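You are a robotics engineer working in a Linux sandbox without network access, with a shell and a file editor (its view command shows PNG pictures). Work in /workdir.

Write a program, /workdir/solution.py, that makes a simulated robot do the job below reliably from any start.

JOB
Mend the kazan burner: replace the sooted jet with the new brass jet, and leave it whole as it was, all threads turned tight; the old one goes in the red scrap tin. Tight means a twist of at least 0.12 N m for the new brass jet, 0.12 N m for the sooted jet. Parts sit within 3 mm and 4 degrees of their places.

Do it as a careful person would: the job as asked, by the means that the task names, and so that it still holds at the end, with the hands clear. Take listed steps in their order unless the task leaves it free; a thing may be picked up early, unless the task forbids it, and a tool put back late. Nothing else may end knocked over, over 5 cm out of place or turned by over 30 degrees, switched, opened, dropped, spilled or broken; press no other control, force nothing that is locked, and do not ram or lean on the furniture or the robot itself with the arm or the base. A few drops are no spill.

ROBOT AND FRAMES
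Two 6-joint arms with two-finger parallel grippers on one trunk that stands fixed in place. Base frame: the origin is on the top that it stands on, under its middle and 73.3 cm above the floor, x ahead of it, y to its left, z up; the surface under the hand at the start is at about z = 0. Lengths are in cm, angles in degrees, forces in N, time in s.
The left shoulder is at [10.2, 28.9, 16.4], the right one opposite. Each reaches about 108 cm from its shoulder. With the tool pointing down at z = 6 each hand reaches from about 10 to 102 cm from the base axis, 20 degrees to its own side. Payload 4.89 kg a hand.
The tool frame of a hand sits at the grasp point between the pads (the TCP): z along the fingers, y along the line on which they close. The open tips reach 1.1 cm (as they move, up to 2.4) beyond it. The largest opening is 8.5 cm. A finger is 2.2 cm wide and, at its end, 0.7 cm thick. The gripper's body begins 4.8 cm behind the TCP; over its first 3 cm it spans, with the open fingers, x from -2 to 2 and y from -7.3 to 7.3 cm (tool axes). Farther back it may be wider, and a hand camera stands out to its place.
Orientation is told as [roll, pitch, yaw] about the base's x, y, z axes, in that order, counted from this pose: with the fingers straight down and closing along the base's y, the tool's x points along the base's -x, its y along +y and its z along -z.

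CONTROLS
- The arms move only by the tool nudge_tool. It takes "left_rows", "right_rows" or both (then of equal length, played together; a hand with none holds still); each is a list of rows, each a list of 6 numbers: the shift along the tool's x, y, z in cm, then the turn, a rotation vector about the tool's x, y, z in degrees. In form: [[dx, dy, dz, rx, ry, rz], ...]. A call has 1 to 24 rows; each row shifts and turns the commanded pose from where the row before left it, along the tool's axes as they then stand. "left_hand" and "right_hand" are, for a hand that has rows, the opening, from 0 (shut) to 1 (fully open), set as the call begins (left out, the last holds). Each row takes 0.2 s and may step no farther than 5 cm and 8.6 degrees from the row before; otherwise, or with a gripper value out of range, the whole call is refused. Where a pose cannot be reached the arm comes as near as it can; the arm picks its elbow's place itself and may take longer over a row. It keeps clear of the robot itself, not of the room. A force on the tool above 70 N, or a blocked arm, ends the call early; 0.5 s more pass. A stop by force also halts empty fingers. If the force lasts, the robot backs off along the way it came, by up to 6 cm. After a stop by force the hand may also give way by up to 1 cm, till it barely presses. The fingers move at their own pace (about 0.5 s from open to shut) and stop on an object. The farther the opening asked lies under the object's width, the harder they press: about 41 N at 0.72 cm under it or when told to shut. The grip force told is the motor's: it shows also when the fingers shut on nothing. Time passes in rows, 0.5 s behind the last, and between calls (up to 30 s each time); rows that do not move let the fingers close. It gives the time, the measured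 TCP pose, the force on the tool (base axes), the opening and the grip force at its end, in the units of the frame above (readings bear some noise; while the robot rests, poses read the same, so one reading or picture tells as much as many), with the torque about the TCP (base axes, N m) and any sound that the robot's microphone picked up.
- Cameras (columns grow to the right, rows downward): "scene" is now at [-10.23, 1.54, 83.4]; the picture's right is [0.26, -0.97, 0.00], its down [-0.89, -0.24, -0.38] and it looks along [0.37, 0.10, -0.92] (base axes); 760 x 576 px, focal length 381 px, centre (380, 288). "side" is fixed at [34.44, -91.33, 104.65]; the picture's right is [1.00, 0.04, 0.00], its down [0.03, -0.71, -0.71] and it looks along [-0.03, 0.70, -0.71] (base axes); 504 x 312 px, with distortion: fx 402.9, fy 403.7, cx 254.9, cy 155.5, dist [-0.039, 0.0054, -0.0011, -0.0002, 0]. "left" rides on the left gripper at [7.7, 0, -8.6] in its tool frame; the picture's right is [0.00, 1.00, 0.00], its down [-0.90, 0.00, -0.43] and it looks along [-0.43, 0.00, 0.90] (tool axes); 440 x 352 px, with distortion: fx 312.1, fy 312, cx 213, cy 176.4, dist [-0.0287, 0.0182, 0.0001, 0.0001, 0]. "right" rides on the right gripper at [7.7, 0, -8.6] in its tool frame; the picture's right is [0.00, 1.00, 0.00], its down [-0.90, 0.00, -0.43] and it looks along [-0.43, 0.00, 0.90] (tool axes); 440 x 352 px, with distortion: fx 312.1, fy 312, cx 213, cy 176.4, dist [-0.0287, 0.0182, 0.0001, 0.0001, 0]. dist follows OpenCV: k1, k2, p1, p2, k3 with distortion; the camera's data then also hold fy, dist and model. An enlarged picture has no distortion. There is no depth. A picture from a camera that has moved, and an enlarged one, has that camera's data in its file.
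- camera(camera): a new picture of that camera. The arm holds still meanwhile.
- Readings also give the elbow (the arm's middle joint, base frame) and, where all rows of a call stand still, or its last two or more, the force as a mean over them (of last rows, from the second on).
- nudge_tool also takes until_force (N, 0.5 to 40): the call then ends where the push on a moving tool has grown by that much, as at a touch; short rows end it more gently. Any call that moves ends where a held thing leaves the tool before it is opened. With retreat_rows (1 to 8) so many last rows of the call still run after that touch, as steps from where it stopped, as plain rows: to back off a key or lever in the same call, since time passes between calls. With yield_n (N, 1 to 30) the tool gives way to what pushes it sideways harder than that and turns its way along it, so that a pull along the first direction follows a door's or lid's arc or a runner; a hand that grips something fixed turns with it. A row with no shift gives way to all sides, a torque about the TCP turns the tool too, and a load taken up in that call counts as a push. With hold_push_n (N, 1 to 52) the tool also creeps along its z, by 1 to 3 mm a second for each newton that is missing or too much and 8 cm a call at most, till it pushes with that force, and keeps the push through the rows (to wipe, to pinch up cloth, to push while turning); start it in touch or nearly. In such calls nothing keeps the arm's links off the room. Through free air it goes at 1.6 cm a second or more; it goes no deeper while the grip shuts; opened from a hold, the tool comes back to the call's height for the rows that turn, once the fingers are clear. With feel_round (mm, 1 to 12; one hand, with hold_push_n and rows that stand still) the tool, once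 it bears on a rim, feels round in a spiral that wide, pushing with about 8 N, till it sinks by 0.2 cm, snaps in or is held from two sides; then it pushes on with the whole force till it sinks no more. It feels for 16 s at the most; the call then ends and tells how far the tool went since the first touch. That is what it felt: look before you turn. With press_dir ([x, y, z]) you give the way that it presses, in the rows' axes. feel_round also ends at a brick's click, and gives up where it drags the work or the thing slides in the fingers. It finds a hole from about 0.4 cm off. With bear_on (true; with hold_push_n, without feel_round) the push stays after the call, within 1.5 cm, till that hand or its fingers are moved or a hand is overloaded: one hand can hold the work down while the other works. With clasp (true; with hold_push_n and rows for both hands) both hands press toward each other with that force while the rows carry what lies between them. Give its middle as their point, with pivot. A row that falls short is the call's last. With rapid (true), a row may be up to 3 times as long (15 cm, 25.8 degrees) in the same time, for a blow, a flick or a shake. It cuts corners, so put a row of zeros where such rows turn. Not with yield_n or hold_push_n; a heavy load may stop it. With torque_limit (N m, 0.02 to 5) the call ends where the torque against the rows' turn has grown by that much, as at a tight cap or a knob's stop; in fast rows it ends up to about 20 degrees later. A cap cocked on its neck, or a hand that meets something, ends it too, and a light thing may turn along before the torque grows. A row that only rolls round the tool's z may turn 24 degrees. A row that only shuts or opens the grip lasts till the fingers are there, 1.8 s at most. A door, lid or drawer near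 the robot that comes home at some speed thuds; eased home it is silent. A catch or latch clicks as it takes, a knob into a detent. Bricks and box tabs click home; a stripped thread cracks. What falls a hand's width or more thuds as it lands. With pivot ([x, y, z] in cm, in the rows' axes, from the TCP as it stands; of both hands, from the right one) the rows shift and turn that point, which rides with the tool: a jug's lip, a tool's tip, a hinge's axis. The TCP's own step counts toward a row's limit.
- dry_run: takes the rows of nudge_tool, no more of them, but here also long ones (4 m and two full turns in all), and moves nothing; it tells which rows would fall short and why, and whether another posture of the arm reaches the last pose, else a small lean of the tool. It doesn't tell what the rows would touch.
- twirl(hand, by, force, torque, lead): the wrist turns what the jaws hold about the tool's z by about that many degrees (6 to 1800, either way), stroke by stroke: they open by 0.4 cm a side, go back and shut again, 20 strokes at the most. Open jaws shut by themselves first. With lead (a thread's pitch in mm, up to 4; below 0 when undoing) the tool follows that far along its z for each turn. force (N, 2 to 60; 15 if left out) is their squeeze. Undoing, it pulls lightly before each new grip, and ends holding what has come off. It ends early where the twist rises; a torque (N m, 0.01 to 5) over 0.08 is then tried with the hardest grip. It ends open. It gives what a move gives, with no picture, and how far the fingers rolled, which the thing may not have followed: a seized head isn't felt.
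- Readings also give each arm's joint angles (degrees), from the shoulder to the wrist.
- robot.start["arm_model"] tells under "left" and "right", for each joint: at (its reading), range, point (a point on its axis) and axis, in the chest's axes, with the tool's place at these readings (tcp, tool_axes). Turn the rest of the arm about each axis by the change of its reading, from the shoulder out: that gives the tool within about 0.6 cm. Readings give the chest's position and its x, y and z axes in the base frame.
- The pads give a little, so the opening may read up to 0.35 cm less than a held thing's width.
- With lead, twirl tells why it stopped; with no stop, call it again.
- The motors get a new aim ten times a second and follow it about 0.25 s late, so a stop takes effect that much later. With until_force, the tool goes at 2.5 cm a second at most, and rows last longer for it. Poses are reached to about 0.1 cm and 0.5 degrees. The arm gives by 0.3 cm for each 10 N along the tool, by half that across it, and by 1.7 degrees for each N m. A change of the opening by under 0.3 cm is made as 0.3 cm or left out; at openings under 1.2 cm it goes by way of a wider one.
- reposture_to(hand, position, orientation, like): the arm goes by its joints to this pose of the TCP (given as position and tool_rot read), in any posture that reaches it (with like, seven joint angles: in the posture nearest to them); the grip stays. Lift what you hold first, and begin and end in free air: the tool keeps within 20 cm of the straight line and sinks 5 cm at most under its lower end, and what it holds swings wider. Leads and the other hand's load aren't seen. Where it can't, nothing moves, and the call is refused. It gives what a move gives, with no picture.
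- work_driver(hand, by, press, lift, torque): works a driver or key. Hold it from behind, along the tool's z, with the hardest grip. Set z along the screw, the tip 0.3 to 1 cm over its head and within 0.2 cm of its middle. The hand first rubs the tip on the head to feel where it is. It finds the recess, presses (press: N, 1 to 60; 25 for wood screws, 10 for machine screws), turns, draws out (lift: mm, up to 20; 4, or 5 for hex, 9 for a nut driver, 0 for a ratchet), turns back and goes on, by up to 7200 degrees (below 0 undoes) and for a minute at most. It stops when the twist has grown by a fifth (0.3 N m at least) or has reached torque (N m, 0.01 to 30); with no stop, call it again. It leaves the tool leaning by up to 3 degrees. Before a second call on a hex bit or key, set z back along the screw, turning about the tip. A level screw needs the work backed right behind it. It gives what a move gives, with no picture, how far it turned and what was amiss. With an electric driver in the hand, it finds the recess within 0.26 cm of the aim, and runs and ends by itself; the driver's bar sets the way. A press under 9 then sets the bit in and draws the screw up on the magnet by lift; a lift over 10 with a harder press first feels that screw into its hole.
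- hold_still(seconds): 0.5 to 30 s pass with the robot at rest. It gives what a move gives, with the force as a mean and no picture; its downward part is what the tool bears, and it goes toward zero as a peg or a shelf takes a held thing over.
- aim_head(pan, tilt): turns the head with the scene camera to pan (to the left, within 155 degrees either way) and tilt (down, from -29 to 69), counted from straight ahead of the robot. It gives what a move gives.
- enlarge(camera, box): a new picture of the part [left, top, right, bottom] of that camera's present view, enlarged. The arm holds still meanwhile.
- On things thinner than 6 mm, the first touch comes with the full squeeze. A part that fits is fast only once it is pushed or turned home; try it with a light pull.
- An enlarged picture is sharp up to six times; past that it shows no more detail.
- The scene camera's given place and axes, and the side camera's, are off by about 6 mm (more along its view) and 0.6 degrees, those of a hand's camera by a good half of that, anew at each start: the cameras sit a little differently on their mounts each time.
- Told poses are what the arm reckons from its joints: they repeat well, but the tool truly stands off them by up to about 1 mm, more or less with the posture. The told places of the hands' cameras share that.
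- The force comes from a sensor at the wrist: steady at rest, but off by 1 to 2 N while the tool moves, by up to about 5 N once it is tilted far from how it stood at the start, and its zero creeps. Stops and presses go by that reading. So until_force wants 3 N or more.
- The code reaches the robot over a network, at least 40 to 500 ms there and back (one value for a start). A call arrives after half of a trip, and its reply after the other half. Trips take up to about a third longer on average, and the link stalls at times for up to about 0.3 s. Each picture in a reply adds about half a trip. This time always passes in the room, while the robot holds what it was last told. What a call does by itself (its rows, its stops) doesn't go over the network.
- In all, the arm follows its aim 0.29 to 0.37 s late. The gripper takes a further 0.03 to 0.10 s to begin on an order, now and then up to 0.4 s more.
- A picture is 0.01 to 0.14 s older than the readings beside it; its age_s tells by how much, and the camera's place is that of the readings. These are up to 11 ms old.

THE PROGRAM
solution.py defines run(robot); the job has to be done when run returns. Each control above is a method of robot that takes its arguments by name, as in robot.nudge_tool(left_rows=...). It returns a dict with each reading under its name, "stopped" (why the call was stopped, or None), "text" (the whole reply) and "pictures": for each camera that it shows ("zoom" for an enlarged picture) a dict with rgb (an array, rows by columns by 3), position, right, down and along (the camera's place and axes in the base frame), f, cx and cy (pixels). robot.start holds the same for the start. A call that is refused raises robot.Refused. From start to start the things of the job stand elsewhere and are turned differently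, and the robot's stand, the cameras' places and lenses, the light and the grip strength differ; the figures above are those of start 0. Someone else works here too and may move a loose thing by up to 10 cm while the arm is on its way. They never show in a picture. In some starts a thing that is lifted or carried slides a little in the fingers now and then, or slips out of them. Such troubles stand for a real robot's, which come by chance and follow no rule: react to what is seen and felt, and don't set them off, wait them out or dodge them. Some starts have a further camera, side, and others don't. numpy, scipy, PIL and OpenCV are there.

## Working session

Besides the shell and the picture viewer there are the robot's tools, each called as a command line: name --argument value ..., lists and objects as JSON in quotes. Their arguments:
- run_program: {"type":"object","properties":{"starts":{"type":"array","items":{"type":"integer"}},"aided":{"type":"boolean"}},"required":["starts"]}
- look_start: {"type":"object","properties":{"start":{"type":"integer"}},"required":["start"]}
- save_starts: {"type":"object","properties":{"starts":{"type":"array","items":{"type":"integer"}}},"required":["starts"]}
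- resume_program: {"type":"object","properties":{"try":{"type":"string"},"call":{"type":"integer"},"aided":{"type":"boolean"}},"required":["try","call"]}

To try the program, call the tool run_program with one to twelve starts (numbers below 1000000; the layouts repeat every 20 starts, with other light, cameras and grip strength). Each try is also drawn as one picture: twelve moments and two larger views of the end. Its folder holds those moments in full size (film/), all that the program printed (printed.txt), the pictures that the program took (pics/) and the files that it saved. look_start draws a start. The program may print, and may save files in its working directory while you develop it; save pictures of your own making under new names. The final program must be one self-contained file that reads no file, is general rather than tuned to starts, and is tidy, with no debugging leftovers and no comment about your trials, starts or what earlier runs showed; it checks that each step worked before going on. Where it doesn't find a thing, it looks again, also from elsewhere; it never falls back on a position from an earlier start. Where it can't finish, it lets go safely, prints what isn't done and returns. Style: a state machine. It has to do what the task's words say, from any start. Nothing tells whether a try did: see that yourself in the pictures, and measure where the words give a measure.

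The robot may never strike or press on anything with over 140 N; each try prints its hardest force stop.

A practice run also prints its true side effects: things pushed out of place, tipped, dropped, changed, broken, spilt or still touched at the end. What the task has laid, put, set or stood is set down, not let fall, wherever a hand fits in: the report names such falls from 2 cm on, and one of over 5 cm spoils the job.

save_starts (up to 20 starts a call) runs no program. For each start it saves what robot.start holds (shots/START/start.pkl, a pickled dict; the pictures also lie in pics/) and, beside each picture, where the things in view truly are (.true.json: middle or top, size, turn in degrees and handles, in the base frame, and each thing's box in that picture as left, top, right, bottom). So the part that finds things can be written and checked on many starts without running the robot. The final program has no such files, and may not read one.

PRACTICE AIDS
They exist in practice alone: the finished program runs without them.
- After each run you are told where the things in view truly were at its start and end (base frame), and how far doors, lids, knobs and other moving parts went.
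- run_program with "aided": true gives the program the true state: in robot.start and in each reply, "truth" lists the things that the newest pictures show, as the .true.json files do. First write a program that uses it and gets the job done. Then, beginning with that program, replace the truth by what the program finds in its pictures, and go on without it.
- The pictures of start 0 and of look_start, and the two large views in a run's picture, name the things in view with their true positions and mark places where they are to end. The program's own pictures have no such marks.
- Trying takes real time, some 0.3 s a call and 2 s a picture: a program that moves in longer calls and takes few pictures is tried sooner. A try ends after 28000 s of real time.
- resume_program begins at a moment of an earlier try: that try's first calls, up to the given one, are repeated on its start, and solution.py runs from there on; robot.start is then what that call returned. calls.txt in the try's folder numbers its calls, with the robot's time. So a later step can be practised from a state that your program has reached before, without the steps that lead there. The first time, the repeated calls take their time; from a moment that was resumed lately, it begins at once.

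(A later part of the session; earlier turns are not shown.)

View /workdir/runs/058_start205/film.png

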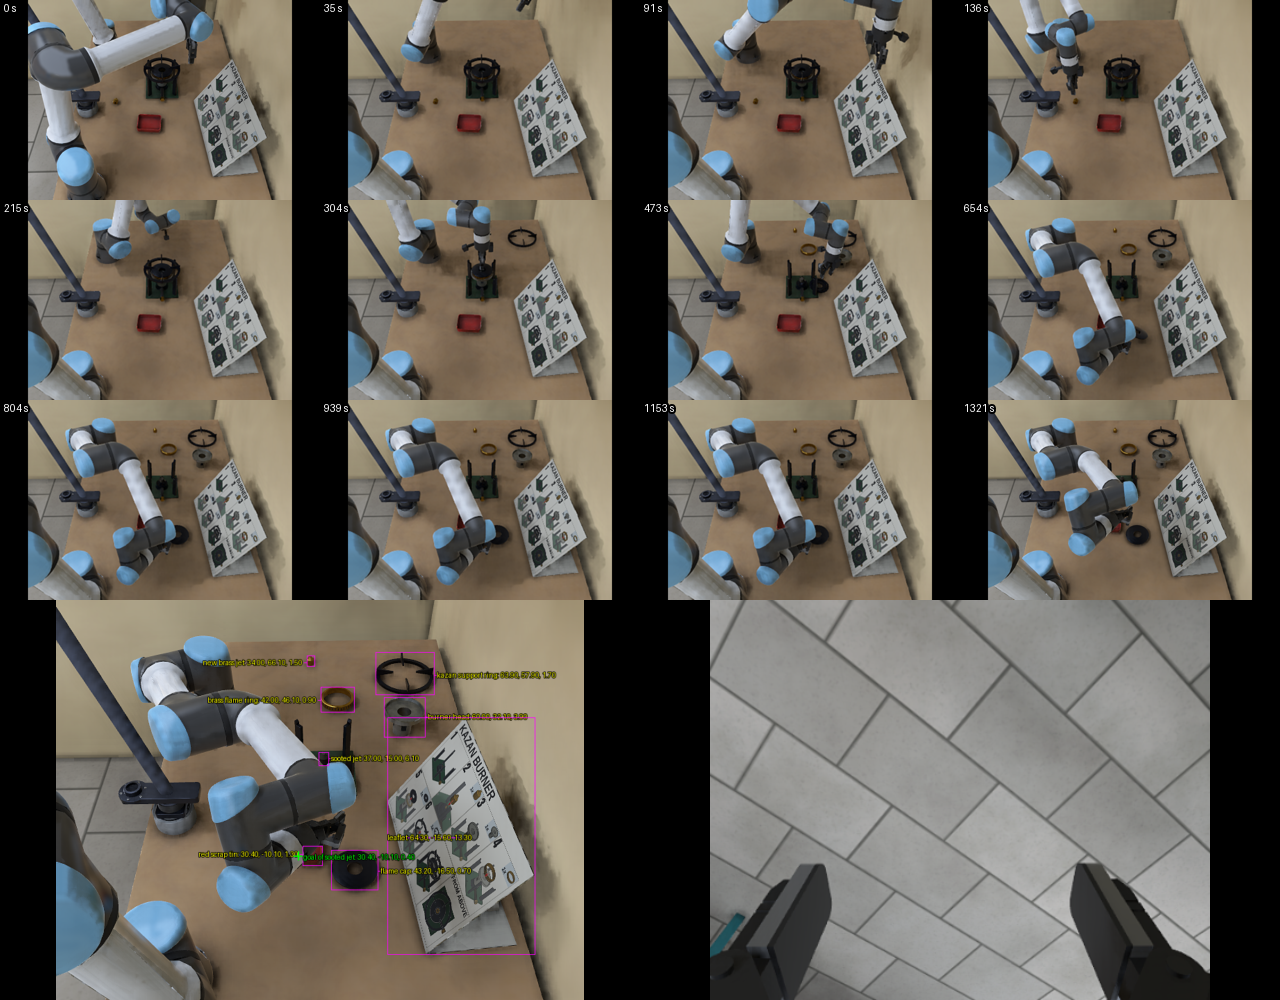

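```bash
cd /workdir; cat src/s4_arm.py src/s5_plan.py
```

```text
# ----------------------------------------------------------------------------------------- arm

TOUCHED, TWISTED, SANK, LOST, BLOCKED, SHORT = 'touched', 'twisted', 'sank', 'lost', 'blocked', 'short'
STILL = [0.0] * 6
Posture = namedtuple('Posture', 'pan twist links')


class Arm:
    """One arm: its readings, its reach, and its motions through absolute poses."""
    UPPER_ARM, FOREARM, WRIST, HAND = 42.5, 39.2, 10.0, 24.2
    LINK_RADIUS, NEAREST, TWIST_LIMIT = 5.5, 26.0, 168.0
    ROWS, ROW_TURN = 24, 8.0

    def __init__(self, robot, side):
        self.robot, self.side, self.reading = robot, side, robot.start
        model = robot.start['arm_model'][side]
        chest = Pose(robot.start['chest position'], np.array(robot.start['chest axes']).T)
        joints = chest.world(np.array(model['point']))
        self.root = joints[0]
        self.offset = (joints[6] - joints[0]) @ chest.R @ model['axis'][1]

    def read(self, name):
        return np.array(self.reading[f'{self.side}_{name}'], float)

    @property
    def tool(self):
        return Pose(self.read('position'),
                    Rotation.from_euler('xyz', self.read('tool_rot'), degrees=True).as_matrix() @ DOWN)

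    @property
    def opening(self):
        return float(self.read('grip_width'))

    def posture(self, tool):
        """Shoulder pan, wrist twist and points along the outer links, or None out of reach."""
        wrist = tool.p - self.HAND * tool.axis
        away = length((wrist - self.root)[:2])
        pan = bearing(wrist - self.root) - np.degrees(np.arcsin(np.clip(self.offset / away, -1, 1)))
        ahead, aside = heading(pan), heading(pan + 90)
        link = unit(np.cross(tool.axis, aside))
        knuckle = wrist - self.WRIST * link
        forward, upward = (knuckle - self.root) @ ahead, (knuckle - self.root) @ Z
        span = np.hypot(forward, upward)
        if (away < self.NEAREST - 8 * (tool.p[2] > 25) or length((tool.p - self.root)[:2]) < 13
                or abs(tool.axis @ aside) > 0.95 or not 16 < span < self.UPPER_ARM + self.FOREARM - 1):
            return None
        rise = np.arctan2(upward, forward) + np.arccos(
            (self.UPPER_ARM ** 2 + span ** 2 - self.FOREARM ** 2) / (2 * self.UPPER_ARM * span))
        elbow = self.root + self.UPPER_ARM * (np.cos(rise) * ahead + np.sin(rise) * Z)
        twist = np.degrees(np.arctan2(np.cross(link, tool.R[:, 0]) @ tool.axis, -link @ tool.R[:, 0]))
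        joint = knuckle - self.offset * aside
        return Posture(pan, twist, np.vstack([wrist, knuckle, (knuckle + joint) / 2, joint, along(joint, elbow, 8)]))

    def attitude(self, tool):
        """The tool's lean and its spin, counted so that the wrist never winds past its stop."""
        lean = lean_vector(-tool.axis)
        spin = bearing((turn(-lean) @ tool.R @ DOWN)[:, 0])
        posture = self.posture(tool)
        middle = posture.pan + posture.twist if posture else bearing(tool.p - self.root)
        return np.append(lean[:2], middle + wrapped(spin - middle))

    def blend(self, start, end, step, swing):
        """Poses on an arc round the shoulder from start to end, about a step and a swing apart at most."""
        first, last = (np.array([bearing(pose.p - self.root), length((pose.p - self.root)[:2]), pose.p[2],
                                 *self.attitude(pose)]) for pose in (start, end))
        change = last - first
        way = length(change[:3] * [np.radians(max(first[1], last[1])), 1, 1])
        count = max(1, int(np.ceil(max(way / step, length(change[3:]) / swing))))
        return [Pose(self.root * [1, 1, 0] + away * heading(angle) + height * Z,
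                     turn([x, y, 0]) @ turn(spin * Z) @ DOWN)
                for angle, away, height, x, y, spin in np.linspace(first, last, count + 1)]

    def steps(self, poses, step):
        """The way from the present pose through these poses, row by row. None among them is a pause."""
        steps = [self.tool]
        for pose in poses:
            here = steps[-1]
            move = here.inverse() @ (pose or here)
            vector = turn_vector(move.R)
            count = max(1, int(np.ceil(max(length(move.p) / step, length(vector) / self.ROW_TURN) - 1e-6)))
            steps += [here @ Pose(part * move.p, turn(part * vector)) for part in np.arange(1, count + 1) / count]
        return steps

    @staticmethod
    def rows(steps):
        moves = [a.inverse() @ b for a, b in zip(steps, steps[1:])]
        return [[round(float(value), 5) for value in (*move.p, *turn_vector(move.R))] for move in moves]

    def play(self, rows, opening=None, **options):
        """Plays rows and tells why they stopped, or None."""
        if opening is not None:
            options[f'{self.side}_hand'] = min(1.0, opening / 8.5)
        self.reading = self.robot.nudge_tool(**{f'{self.side}_rows': rows}, **options)
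        reason = self.reading['stopped']
        kinds = (('left the tool', LOST), ('torque', TWISTED), ('it sank', SANK), ('as much as was asked', TOUCHED))
        return next((kind for words, kind in kinds if words in reason), BLOCKED) if reason else None

    def is_at(self, pose):
        miss = self.tool.inverse() @ pose
        return length(miss.p) < 1.2 and length(turn_vector(miss.R)) < 5

    def follow(self, poses, step, opening=None, **options):
        """Moves through the poses and tells why it did not get to the last, or None."""
        steps = self.steps(poses, step)
        for first in range(0, len(steps) - 1, self.ROWS):
            part = steps[first:first + self.ROWS + 1]
            stop = self.play(self.rows(part), opening, **options)
            if stop is None and not self.is_at(part[-1]):
                stop = self.play([STILL])
            if stop or not self.is_at(part[-1]):
                return stop or SHORT
        return None

    def settle(self, pose):
        """Takes out what is left of the error after a longer move."""
        return self.follow([pose, None], 1.0)

    def rise(self, by, to=0, opening=None):
        """Goes straight up by a distance, and to a height at least."""
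        self.follow([self.tool + max(by, to - self.tool.p[2]) * Z], 2.0, opening)

    def set_fingers(self, opening):
        self.play([STILL] * 2, opening)
        return self.opening

    def feel_round(self):
        """Feels for the place where the held thing sinks in, and tells whether it found one."""
        return self.play([STILL] * 2, hold_push_n=6, feel_round=7) == SANK

    def reaches(self, poses):
        """Asks the robot whether it can pass through these poses."""
        stops = [self.tool, *filter(None, poses)]
        path = stops[:1] + [pose for a, b in zip(stops, stops[1:]) for pose in self.blend(a, b, 40, 70)[1:]]
        kept = np.unique(np.linspace(1, len(path) - 1, self.ROWS).round().astype(int))
        rows = self.rows([path[k] for k in (0, *kept)])
        return 'fall short' not in self.robot.dry_run(**{f'{self.side}_rows': rows})['text']

    def twirl(self, **options):
        self.reading = self.robot.twirl(hand=self.side, **options)
        return self.reading['stopped'] or ''


class HandCamera:
    """The camera on an arm's gripper."""

    def __init__(self, arm):
        picture = arm.robot.start['pictures'][arm.side]
        self.arm, self.eye = arm, Eye()
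        self.focus, self.centre = picture['f'], np.array([picture['cx'], picture['cy']])
        self.size = np.array(picture['rgb'].shape[1::-1])
        self.mount = arm.tool.inverse() @ camera_pose(picture)

    def aimed(self, point, distance, yaw, back, aside):
        """The tool pose that looks at a point from above, slanted back and aside by these angles."""
        axes = turn(yaw * Z) @ turn(-back * Y) @ turn(aside * X) @ np.column_stack([Y, X, -Z])
        return Pose(point - distance * axes[:, 2], axes) @ self.mount.inverse()

    def shoot(self, point=None, radius=None):
        """A view of all that the camera sees, or enlarged round a point."""
        low, high = np.zeros(2), self.size
        if point is not None:
            local = (self.arm.tool @ self.mount).local(point)
            middle = self.centre + self.focus * local[:2] / local[2]
            half = max(self.focus * radius / local[2], 30) * self.size / self.size[1]
            low, high = np.clip(middle - half, 0, self.size - 60), np.clip(middle + half, 60, self.size)
        reply = self.arm.robot.enlarge(camera=self.arm.side, box=[int(v) for v in (*low, *high)])
        hand = Body(hand_shape(round(self.arm.opening, 1)), self.arm.tool)
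        return View(reply['pictures']['zoom'], self.eye, hand)


# ------------------------------------------------------------------------------------ planning

TABLE, IN_TIN, SEAT, LOOSEN, TIGHTEN = 'the table', 'the tin', 'its seat', 'loosen', 'tighten'


class World:
    """Where everything was last seen or put."""

    def __init__(self, arms):
        self.stands = [MAST] + [Body(PEDESTAL, Pose(arm.root * [1, 1, 0]), 'grey') for arm in arms]
        self.base, self.free, self.poses = None, None, {}

    def body(self, model):
        return Body(model.shape, self.poses[model], model.colour)

    def fixtures(self):
        return self.stands + [Body(shape, self.base, colour) for colour, shape in BASE.items() if self.base]

    def bodies(self, *without):
        return [self.body(model) for model in self.poses if model not in without] + self.fixtures()

    def room(self, points, *without):
        """Distance of each point from the table and from all on it."""
        room = np.minimum(points[..., 2], nearest(self.bodies(*without), points, 9))
        return np.minimum(room, self.free.room(points)) if self.free else room

    def oddness(self, model, pose):
        """How far a pose is from bearing on something without sinking into it, or from the open table."""
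        skin = pose.world(model.shape.skin)
        astray = -self.free.bare(skin.mean(0)) if self.free else 0
        return max(astray, abs(np.minimum(skin[:, 2], nearest(self.bodies(model), skin)).min()))

    def seat(self, model):
        return self.base + model.seat * Z

    def floor(self, model, pose):
        """The height of the level surface under a thing: the tin's bottom, the burner's plate or the table."""
        middle = pose.world(model.shape.middle)
        if self.over_tin(model, middle):
            return TIN_FLOOR
        return PLATE_TOP * (np.abs(self.base.local(middle)[:2]) < PLATE_HALF).all()

    def rests(self, model, pose):
        """The poses of rest on the table, in the tin and on the burner that lie near a pose, the nearest first."""
        middle, skin, found = pose.world(model.shape.middle), pose.world(model.shape.skin), []
        alone = np.minimum(nearest(self.bodies(model), skin), self.free.bare(skin)).min() > 0.7
        for tilt, height in [*((tilt, self.floor(model, pose)) for tilt in model.rests), (0, model.seat or 0)]:
            axes = turn(unit(lean_vector(pose.axis)) * (tilt - pose.tilt)) @ pose.R
            rest = model.resting(middle, axes) + height * Z
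            found.append((max(abs((middle - rest.world(model.shape.middle))[2]),
                              np.radians(abs(tilt - pose.tilt)) * model.shape.radius), rest))
        return [rest for off, rest in cheapest(found) if off < model.play * (2.5 if alone else 1)]

    def landing(self, model, pose):
        """Where a thing would come to rest if it fell straight down from a pose."""
        if length((pose.p - self.base.p)[:2]) < 2 and pose.tilt < 20:
            return model.likest(self.seat(model), pose)
        return model.resting(pose.world(model.shape.middle), pose.R)

    def seated(self, model):
        pose = self.poses[model]
        off = pose.world(model.shape.middle) - self.seat(model).world(model.shape.middle)
        twist = wrapped(pose.yaw - self.base.yaw, model.symmetry) if model.symmetry else 0
        return length(off[:2]) < 0.24 and abs(off[2]) < 0.1 and pose.tilt < 1 and abs(twist) < 2.8

    def on_stud(self, jet):
        if jet not in self.poses or jet.shape is not JET:
            return False
        off = self.body(jet).middle - self.seat(jet).world(jet.shape.middle)
        return length(off[:2]) < 0.4 and abs(off[2]) < 1.0 and self.poses[jet].tilt < 15

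    def standing(self, model):
        """Whether it stands upright on the table, out of the burner's way."""
        pose = self.poses[model]
        clear = nearest(self.fixtures(), self.body(model).skin).min() > 1.5
        return pose.tilt < 5 and abs(pose.p[2]) < 0.35 and clear

    def over_tin(self, model, point):
        return model is not TIN and TIN in self.poses and (np.abs(self.poses[TIN].local(point)) < [4.6, 3.6, 2.6]).all()

    def in_tin(self, model):
        return model in self.poses and self.over_tin(model, self.body(model).middle)

    def covers(self, model):
        """For each other loose thing, the share of this one that would meet it on being lifted."""
        rising = self.body(model).skin[::3, None] + np.arange(0.8, 14, 0.15)[:, None] * Z
        return {other: (self.body(other).distance(rising, 0) < -0.08).any(1).mean()
                for other in self.poses if other not in (model, TIN) and not self.on_stud(other)}

    def hidden(self, model):
        return model in self.poses and sum(self.covers(model).values()) > 0.3

    def topmost(self, model, under=()):
        """What has to be taken first for a thing to be lifted: the top of the heap on it, or else itself."""
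        uppers = [other for other, share in self.covers(model).items() if share > 0.005 and other not in under]
        highest = max(uppers, key=lambda other: self.body(other).skin[:, 2].max(), default=None)
        return self.topmost(highest, (*under, model)) if highest else model

    def near(self, place, gap):
        """The loose things that lie within a gap of a place."""
        return [model for model in self.poses if not self.on_stud(model)
                and length((self.body(model).middle - place)[:2]) < gap + model.shape.radius]


Transfer = namedtuple('Transfer', 'cost grip pick place target')


class Planner:
    """Chooses grips, places and routes that keep the hand, the wrist and the load clear."""
    STANDOFF = 3.5
    MOST_TILT, MOST_LEAN = 72, 52
    CRAMPED = np.array([0, -12, 0])  # between the mast and the other arm

    def __init__(self, arm, world):
        self.arm, self.world = arm, world
        self.failed, self.blocked = Counter(), []

    def gaps(self, tool, opening, *without):
        """Clearances of the points of hand and wrist at a pose, or None where the arm cannot go."""
        posture = self.arm.posture(tool)
        if posture is None or abs(posture.twist) > self.arm.TWIST_LIMIT:
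            return None
        shape = hand_shape(opening)
        return np.concatenate([self.world.room(tool.world(shape.skin), *without) - 0.25 * (shape.grain - 0.45),
                               self.world.room(posture.links, *without) - self.arm.LINK_RADIUS])

    def standoff(self, tool, leeway=0.0):
        """The pose from which the hand comes in, and to which it draws back."""
        return tool + -(self.STANDOFF * tool.axis + leeway * unit(tool.axis * [1, 1, 0]))

    def access(self, model, tool, opening, leeway=0.0):
        """The cost of coming down to a pose and away again, infinite where something is in the way."""
        back, cost = self.standoff(tool, leeway), 0.0
        for pose in (tool, tool + 0.45 * (back.p - tool.p), back, back + 4 * Z, back + 9 * Z):
            gaps = self.gaps(pose, opening, model)
            if gaps is None or gaps.min() < 0.03:
                return np.inf
            cost += 25 * np.exp(-gaps / 1.2).mean()
        return cost

    def strain(self, tool):
        """The cost of a posture, before looking at what is round it."""
        tilt = 180 - tool.tilt
        posture = self.arm.posture(tool) if tilt < self.MOST_TILT else None
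        if posture is None or abs(posture.twist) > self.arm.TWIST_LIMIT:
            return np.inf
        return 0.04 * tilt + (posture.twist / 110) ** 2

    def picks(self, model, pose, among):
        """Those of the grips that can be taken, as (cost, grip), the best first."""
        found = []
        for grip in among:
            tool = pose @ grip.tool
            cost = grip.cost + self.strain(tool) + 2 * self.failed[grip.tool]
            if np.isfinite(cost):
                access = self.access(model, tool, grip.opening)
                if np.isinf(access):
                    grip = grip._replace(opening=round(grip.width + 0.6, 1))
                    access = self.access(model, tool, grip.opening) + 3
                found.append((cost + access, grip))
        return cheapest(found)

    def transfers(self, model, pose, picks, targets):
        """Ways to take a thing from a pose to a target, from good to poor. targets(grip) gives (cost, pose)."""
        options = []
        for cost, grip in picks:
            pick = pose @ grip.tool
            start = self.arm.attitude(pick)
            for extra, target in targets(grip):
                place = target @ grip.tool
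                extra += self.strain(place)
                if np.isfinite(extra):
                    extra += 0.02 * length(self.arm.attitude(place) - start)
                    options.append(Transfer(cost + extra, grip, pick, place, target))
        options = cheapest(options)[:900]
        for first in range(0, len(options), 60):
            yield from cheapest(
                way._replace(cost=way.cost + self.access(model, way.place, way.grip.opening, model.leeway(way.target)))
                for way in options[first:first + 60])[:3]

    def workable(self, way):
        """Asks the robot whether it reaches both ends of a way, and the poses that it comes and goes by."""
        return self.arm.reaches([pose for end in (way.pick, way.place)
                                 for pose in (end + 12 * Z, self.standoff(end) + 2 * Z, end)])

    def spots(self, model, near, gap=3.0, taken=(), count=14):
        """Free places on the table for a thing, as (cost, place). taken are (place, radius) to keep free.

        Places are dearer where the way to them passes the tin, or climbs over the burner.
        """
        world, radius = self.world, model.shape.radius
        places = lattice((0, -50, 0), (90, 90, 1), 2).reshape(-1, 3)
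        room = np.minimum(world.free.bare(places), length(places - world.base.p) - 12)
        discs = [(world.body(m).middle * [1, 1, 0], m.shape.radius) for m in world.poses if m is not model]
        discs += [(stand.pose.p, 9) for stand in world.stands]
        for place, size in [*discs, *taken, *self.blocked]:
            room = np.minimum(room, length(places - place) - size)
        reach = length((places - self.arm.root)[:, :2])
        from_tin, from_burner = (length((np.linspace(near, places, 12) - pose.p)[..., :2]).min(0)
                                 for pose in (world.poses[TIN], world.base))
        flaws = [0.4 * (36 - reach), 0.7 * (reach - 65), 0.5 * (34 - length(places - self.CRAMPED)),
                 0.6 * (2.5 * radius - from_tin), 7 * np.exp((radius + gap - room) / 3.5),
                 8 * step_up(-from_burner, 2 - min(18, length((near - world.base.p)[:2])), 1.5)]
        cost = 0.12 * length((places - near)[:, :2]) + np.maximum(flaws, 0).sum(0)
        cost[(room < radius + gap) | (reach < self.arm.NEAREST + 4)] = np.inf
        found = []
        for value, place in cheapest(zip(cost, places)):
            if len(found) < count and all(length(place - other) > 5 for _, other in found):
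                found.append((value, place))
        return found

    def reserved(self, model):
        """The places near the burner, and the ways there, that a thing should leave to the parts still to come off."""
        taken, base = [], self.world.base.p
        for part in itertools.takewhile(lambda part: part is not model, STACK):
            if part in self.world.poses and not self.world.standing(part):
                for _, place in self.spots(part, base, 1.5, taken, 1):
                    taken += [(point, part.shape.radius) for point in (place, (place + base) / 2)]
        return taken

    @staticmethod
    def varied(picks, count=6):
        """The best few picks for each way that the thing's axis can lie in the hand."""
        kinds = defaultdict(list)
        for cost, grip in picks:
            kinds[tuple(grip.tool.R[2].round(1))].append((cost, grip))
        return [pick for kind in kinds.values() for pick in kind[:count]]

    @staticmethod
    def spun_for(grip, pose):
        """A tilted pose, spun about the thing's axis so that the hand lies square to it, either way up."""
        across = min(grip.tool.R.T[1::-1], key=lambda side: round(abs(side[2]), 2))
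        return [pose.spun(square - bearing(across)) for square in (90, 270)]

    @staticmethod
    def lays(model, tilt, spots):
        """Poses of a thing with this tilt at the spots, facing any way, as (cost, pose)."""
        return [(cost, model.resting(place, turn(facing * Z) @ turn(tilt * Y)) + place[2] * Z)
                for cost, place in spots for facing in range(0, 360, 30)]

    def raisings(self, model, pose, picks, spots):
        """Ways to stand a thing upright at one of the spots, facing any way."""
        targets = [(cost, Pose(place, turn(yaw * Z))) for cost, place in spots
                   for yaw in pose.yaw + np.arange(0, 360, 30)]
        upright = [(cost, grip) for cost, grip in self.varied(picks) if grip.lean <= self.MOST_LEAN]
        return self.transfers(model, pose, upright, lambda grip: targets)

    def layings(self, model, pose, picks, lays):
        """Ways to lay a thing in one of these poses."""
        return self.transfers(model, pose, self.varied(picks), lambda grip: [
            (cost, spun) for cost, laid in lays for spun in self.spun_for(grip, laid)])

    def onward(self, model, laid):
        """The cost of standing up a thing that lies in a pose, infinite where that cannot be done."""
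        picks = self.picks(model, laid, [grip for grip in model.grips if grip.lean <= self.MOST_LEAN])[:2]
        ways = self.raisings(model, laid, picks, [(0, laid.world(model.shape.middle) * [1, 1, 0])])
        return next((way.cost for way in itertools.islice(ways, 2) if self.workable(way)), np.inf)

    def to_table(self, model, pose, picks):
        """Ways to stand a thing upright on the table, and after them ways to bring it nearer to that."""
        yield from self.raisings(model, pose, picks, self.spots(model, pose.p, 3.0, self.reserved(model)))
        yield from self.raisings(model, pose, picks, self.spots(model, pose.p, 1.5))
        here = [(pose.p * [1, 1, 0], -3)]
        spots = self.spots(model, pose.p, 8.0, here, 4) + self.spots(model, pose.p, 3.0, here, 4)
        for tilt in model.halfways:
            lays = self.lays(model, tilt, spots)
            if tilt % 180 and tilt in model.rests:
                lays = cheapest((cost + self.onward(model, laid), laid) for cost, laid in lays)
            yield from self.layings(model, pose, picks, lays)

    def to_tin(self, model, pose, picks):
        """Ways to put a thing in the middle of the tin, standing or lying."""
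        spots = [(0, self.world.poses[TIN].p * [1, 1, 0] + TIN_FLOOR * Z)]
        return heapq.merge(self.raisings(model, pose, picks, spots),
                           self.layings(model, pose, picks, self.lays(model, 90, spots)), key=lambda way: way.cost)

    def to_seat(self, model, pose, picks):
        """Ways to the thing's seat on the burner, preferring the turn that it had there."""
        seat = self.world.seat(model)
        targets = [(6 * (model in STACK and angle > 0), seat.spun(angle))
                   for angle in range(0, 360, model.symmetry or 5)]
        return self.transfers(model, pose, picks[:16], lambda grip: targets)

    def crowding(self, model, shift):
        """How hemmed in a thing would be on its way through a shift, and how hard to take after it."""
        world, pose = self.world, self.world.poses[model]
        skin = pose.world(model.shape.skin[::3])
        skin = skin[skin[:, 2] > skin[:, 2].min() + 0.4] + np.linspace(0.15, 1, 8)[:, None, None] * shift
        room = np.minimum(nearest(world.bodies(model), skin), world.free.bare(skin))
        easiest = min([30] + [cost for cost, _ in self.picks(model, pose + shift, model.grips[::2])])
        return np.exp(-room).mean() + 2 * max(0, -room.min()) + easiest / 30 + 0.03 * length(shift)

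    def drags(self, model):
        """Poses with the shut fingertips on top of a hemmed-in thing, each with a shift toward open space."""
        body = self.world.body(model)
        top = body.skin[np.argmax(body.skin[:, 2] - 0.3 * length((body.skin - body.middle)[:, :2]))]
        leans = [0 * Z] + [lean * heading(angle) for lean in (15, 30, 45) for angle in range(0, 360, 45)]
        tools = [Pose(top, turn(lean) @ turn(yaw * Z) @ DOWN) @ Pose(-tip_reach(0) * Z)
                 for lean in leans for yaw in range(0, 360, 20)]
        tools = cheapest((self.strain(tool) + self.access(model, tool, 0), tool) for tool in tools)[:60]
        spot = tuple(np.round(body.middle / 2))
        angles = [(min(self.crowding(model, far * heading(angle)) for far in (3, 6, 11))
                   + 0.3 * self.failed[spot, angle], angle) for angle in range(0, 360, 30)]
        for _, angle in cheapest(angles):
            self.failed[spot, angle] += 1
            shift = 3 * heading(angle)
            for _, tool in cheapest((cost + self.access(model, tool + shift, 0), tool) for cost, tool in tools)[:2]:
                yield tool + -0.1 * shift, shift

    def way(self, model, goal, grip=None):
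        """The best way to take a thing to a goal, with any grip or with the one that holds it, or None."""
        pose = self.arm.tool @ grip.tool.inverse() if grip else self.world.poses[model]
        ways = {TABLE: self.to_table, IN_TIN: self.to_tin, SEAT: self.to_seat}[goal]
        kinds = [model.straight_grips] if goal == SEAT else [model.grips, model.spare_grips]
        choices = [[(0, grip)]] if grip else (self.picks(model, pose, among) for among in kinds)
        return next((way for picks in choices if picks for way in ways(model, pose, picks) if self.workable(way)), None)

    def lowest(self, tool, points, floor, margin, without):
        """The least height, not under the floor, to which the tool can come down with this margin."""
        height = max(floor, 45.0)
        while height > floor:
            pose = tool + (height - tool.p[2]) * Z
            spare = self.world.room(pose.world(points), *without).min() - margin
            if spare < 0.1:
                break
            height = max(floor, height - min(spare, 4.0))
        return height

    def detour(self, end, opening, load, bulge):
        """A route that bulges sideways by so much and climbs over what is in its way, as (cost, poses)."""
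        start, step, margin = self.arm.tool, *((1.7, 1.3) if load else (3.5, 3.0))
        poses = self.arm.blend(start, end, step, self.arm.ROW_TURN * 0.95)
        side = bulge * unit(np.cross(Z, end.p - start.p))
        poses = [pose + side * np.sin(angle) for pose, angle in zip(poses, np.linspace(0, np.pi, len(poses)))]
        points, without = hand_shape(opening).skin, ()
        floors = np.array([pose.p[2] for pose in poses])
        if load:
            model, grip = load
            held = grip.tool.local(model.shape.skin)
            points, without = np.vstack([points, held, held + grip.depth * Z]), (model,)
            floors[1:-1] = floors.min()
        safe = np.array([self.lowest(pose, points, floor, margin, without) for pose, floor in zip(poses, floors)])
        heights = np.minimum(np.maximum.accumulate(safe), np.maximum.accumulate(safe[::-1])[::-1])
        heights = ndimage.maximum_filter1d(heights, 3)
        path = [pose + (height - pose.p[2]) * Z for pose, height in zip(poses, heights)]
        postures = [self.arm.posture(pose) for pose in path[1:-1]]
        tight = sum(posture is None or self.world.room(posture.links, *without).min() < self.arm.LINK_RADIUS
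                    for posture in postures)
        pause = [None] * int(heights[0] > start.p[2] + 0.5)
        return (50 * tight + (heights.mean() + heights.max() + 0.25 * abs(bulge) if load else 0),
                path[:1] + pause + path[1:] + [None, end + (safe[-1] - end.p[2]) * Z])

    def route(self, end, opening, load=None):
        """Poses that the arm can follow to a place above the end, or None; with a load, as low as may be.

        load is the thing held and its grip. It is given room to hang from the very fingertips.
        """
        def options():
            direct = self.detour(end, opening, load, 0)
            if direct[0] < 15:
                yield direct
            bulges = both_ways(5, 10, 20) if length((end.p - self.arm.tool.p)[:2]) > 12 else ()
            yield from cheapest([direct] + [self.detour(end, opening, load, bulge) for bulge in bulges])

        return next((poses for _, poses in options() if self.arm.reaches(poses + [end])), None)
```

```bash
cd /workdir; cat src/s6_eyes.py
```

```text
# ------------------------------------------------------------------------------------- looking

class Scout:
    """Takes the empty hand about and finds things with its camera."""
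    FIRST_LOOK = {'left': [(44, 54), (48, 14), (22, 4)], 'right': [(48, -20), (26, -20)]}
    SECOND_LOOK = [(26, -20), (44, -10), (36, 24), (42, 40)]
    LOW, HIGH = (-2, -48, -1), (76, 76, 19)

    def __init__(self, arm, world):
        self.arm, self.world = arm, world
        self.planner, self.camera = Planner(arm, world), HandCamera(arm)

    def travel(self, end, opening=8.5):
        """Takes the empty hand over everything to a pose, and tells why it did not get there, or None."""
        route = self.planner.route(end, opening)
        if route is None:
            return SHORT
        stop = self.arm.follow(route, 4.0, opening) or self.arm.follow([end, None], 1.5)
        if stop == BLOCKED:
            self.arm.rise(6)
        return stop

    def vantages(self, point, distance, slant, yaw, earlier):
        """Tool poses from which to look at a point: handy, past the clutter and apart from earlier views."""
        middle, now = bearing(point - self.arm.root), self.arm.attitude(self.arm.tool)[2]
        yaws, options = middle + np.arange(-120, 151, 30) if yaw is None else [yaw], []
        for further, angle in itertools.product((0, 7, 14), yaws):
            tool = self.camera.aimed(point, distance + further, angle, *slant)
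            eye = (tool @ self.camera.mount).p
            flaws = sum(length(eye - view.told.p) < distance / 3 for view in earlier) * 5 * (yaw is None)
            flaws += (self.world.room(along(point, eye, 1.0)[3:]) < 1.2).sum() * (yaw is None)
            options.append((abs(angle - now) + abs(angle - middle) / 3 + 100 * further + 300 * flaws, tool))
        return [tool for _, tool in cheapest(options)]

    def look(self, point, radius, distance, slants, yaw=None):
        """Enlarged views of a point, one for each slant (back, aside) that the hand can take."""
        views = []
        for slant in slants:
            for tool in self.vantages(point, distance, slant, yaw, views):
                gaps = self.planner.gaps(tool, 8.5)
                stop = self.travel(tool) if gaps is not None and gaps.min() > 3 else SHORT
                if stop is None:
                    views.append(self.camera.shoot(point, radius))
                if stop != SHORT:
                    break
        return views

    def overview(self, places=None):
        """Views straight down on these places, from as high as the arm reaches."""
        views = []
        for place in places or self.FIRST_LOOK[self.arm.side]:
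            tools = [self.camera.aimed(np.array([*place, height]), 0, 0, 0, 0) for height in (60, 55, 50)]
            if any(self.arm.posture(tool) and self.travel(tool) is None for tool in tools):
                views.append(self.camera.shoot())
        return views

    def look_back(self):
        """A view back over the nearest clutter beyond the burner. It shows the space over a sloping face."""
        free, base = self.world.free, self.world.base.p
        places = lattice((base[0], -35, 0), (95, 45, 1), 1).reshape(-1, 3)
        foot = min(places[free.bare(places) < 0], key=lambda place: length(place - base))
        return self.look(np.array([min(foot[0] - 2, free.walls[0] - 27), foot[1] - 8, 0]), 40, 50, [(25, 0)], 180)

    def sightings(self, model, views, low=LOW, high=HIGH, guesses=(), spurned=()):
        """Poses that a thing may have in the pictures, away from the spurned places, the likeliest first."""
        if not views:
            return []
        world, others = self.world, self.world.bodies(model)
        cloud = Cloud(model.colour, views, others, world.free, low, high, spurned)
        rests = []
        for tilt in model.rests:
            poses = cloud.poses(model, tilt, model.resting((0, 0), turn(tilt * Y)).p[2], wanted=2)
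            if tilt % 180 and poses:
                middle = poses[0].world(model.shape.middle)
                poses += [poses[0].turned(angle * Z, middle) for angle in range(40, 360, 40)]
            rests += [fit(model, pose + world.floor(model, pose) * Z, views, others, 0.7, level=True) for pose in poses]
        starts = [(seen.pose, 0.3) for seen in sorted(rests, key=lambda seen: -seen.merit)[:3]]
        if model is not TIN:
            for poses in cloud.poses(model), cloud.poses(model, 0, wanted=2), cloud.poses(model, 30, wanted=1):
                starts += [(pose, 0.7) for pose in poses + [model.overturned(pose) for pose in poses[:-1]]]
        if model in STACK:
            starts.append((world.seat(model), 0.7))
        found = []
        for pose, reach in [(guess, 0.7) for guess in guesses] + starts:
            seen = fit(model, pose, views, others, reach, level=model is TIN)
            oddness = max(0, world.oddness(model, seen.pose) - 0.6 * model.play)
            if oddness < 1 and seen.agreement > 0.2 and all(length(seen.pose.p - place) > 4 for place in spurned):
                found.append((0.8 * oddness - seen.merit - 0.08 * (pose in guesses), seen))
        return [seen for _, seen in cheapest(found)]

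    def examine(self, model, expected, leniency=0.0):
        """Looks closely where a thing should be. Stores its pose and tells whether it is there.

        A fit that bears out the expected pose may be poorer by the leniency.
        """
        size, pose = model.shape.radius, expected
        for _ in range(3):
            middle = pose.world(model.shape.middle)
            views = self.look(middle, size + 1.8, max(21, 17 + 1.9 * size), [(16, 20), (16, -20)])
            if len(views) < 2:
                views += self.look(middle, size + 1.8, max(26, 22 + 1.9 * size), [(0, 0), (30, 0)])
            found = self.sightings(model, views, middle - size - 3, middle + size + 3, [pose])
            if not found:
                return False
            pose, agreement, _ = found[0]
            if model is RING:
                pose, agreement, _ = fit_spin(RING, pose, views, self.world.bodies(RING))
            if length(pose.world(model.shape.middle) - middle) < 1.8:
                break
        borne_out = length(pose.p - expected.p) < 1 and pose.axis @ expected.axis > 0.95
        if agreement < model.sure - leniency * borne_out:
            return False
        if model.reversible and pose.tilt > 90:
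            pose = model.overturned(pose)
        for rest in self.world.rests(model, pose)[:1]:
            pose = fit(model, rest, views, self.world.bodies(model), 0.25, level=True).pose
        self.world.poses[model] = model.likest(pose, expected)
        return True

    def read_ports(self):
        """Looks under the rim of the upright head, and stores how its air ports are turned."""
        pose, others = self.world.poses[HEAD], self.world.bodies(HEAD)
        views = self.look(pose.world(PORT_HEIGHT * Z), 4.5, 30, [(60, 0), (60, 0)])
        if views:
            angle = port_angle(fit(HEAD, pose, views, others, 0.25, level=True).pose, views, others)
            self.world.poses[HEAD] = pose.spun(angle or 0)

    def seek(self, model, guess, widely, leniency):
        """Seeks a lost thing round the pose where it may be, or over the whole table."""
        if widely:
            views, box = self.overview() + self.overview(self.SECOND_LOOK), (self.LOW, self.HIGH)
        else:
            views = self.look(guess.p * [1, 1, 0], 30, 52, [(0, 0), (24, 22), (24, -22)])
            box = (*(guess.p[:2] - 28), self.LOW[2]), (*(guess.p[:2] + 28), self.HIGH[2])
        spurned = []
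        for _ in range(3):
            found = self.sightings(model, views, *box, [guess], spurned)
            if not found:
                break
            if self.examine(model, found[0].pose, leniency):
                return True
            spurned.append(found[0].pose.p)
        return False

    def find_ring(self, views):
        """The pose of the support ring on the burner, or None."""
        if not views:
            return None
        poses = Cloud('dark', views, self.world.stands, None, self.LOW, self.HIGH).poses(RING, 0, RING.seat)
        found = [fit_spin(RING, pose, views, [], level=True) for pose in poses]
        return next((seen.pose for _, seen in cheapest((-s.agreement, s) for s in found if s.agreement > 0.3)), None)

    def calibrate(self, ring):
        """Solves the camera's mount and the burner's pose together, from views all round the support ring."""
        world, top = self.world, ring.world(RING.shape.middle)
        world.base, world.poses[RING] = ring + -RING.seat * Z, ring
        middle = bearing(top - self.arm.root) + 20
        views = self.look(top, 11, 31, [(0, 0), (32, 0)], middle)
        views += self.look(top, 11, 42, [(0, 0)], middle + 100) + self.look(top, 11, 31, [(0, 0)], middle - 100)
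        views += self.look(top, 11, 31, [(25, 15)], middle - 60)
        seen = fit(RING, ring, views, [], 1.0, level=True, calibrate=True) if len(views) > 2 else None
        if seen is None or seen.agreement < 0.45:
            world.base, world.poses, self.camera.eye.error = None, {}, np.zeros(6)
            return False
        ring = fit_spin(RING, seen.pose, views, [], level=True).pose
        foot = fit(RING, ring, views, [], level=True, calibrate=True).pose + -RING.seat * Z
        world.base = max((foot.spun(angle) for angle in range(0, 360, 90)),
                         key=lambda base: sum(view.read(view.share['brass'], base.world(PIPE_NUT)) for view in views))
        world.poses = {model: world.seat(model) for model in (OLD_JET, *STACK)}
        return True

    def true_up(self, stud):
        """Shifts all that is seen, so that the stud shows where the fingers have felt it."""
        world = self.world
        shift = (stud - world.base.p) * [1, 1, 0]
        if length(shift) < 0.5:
            self.camera.eye.shift += shift
            world.base += shift
            world.poses = {model: pose + shift for model, pose in world.poses.items()}
```

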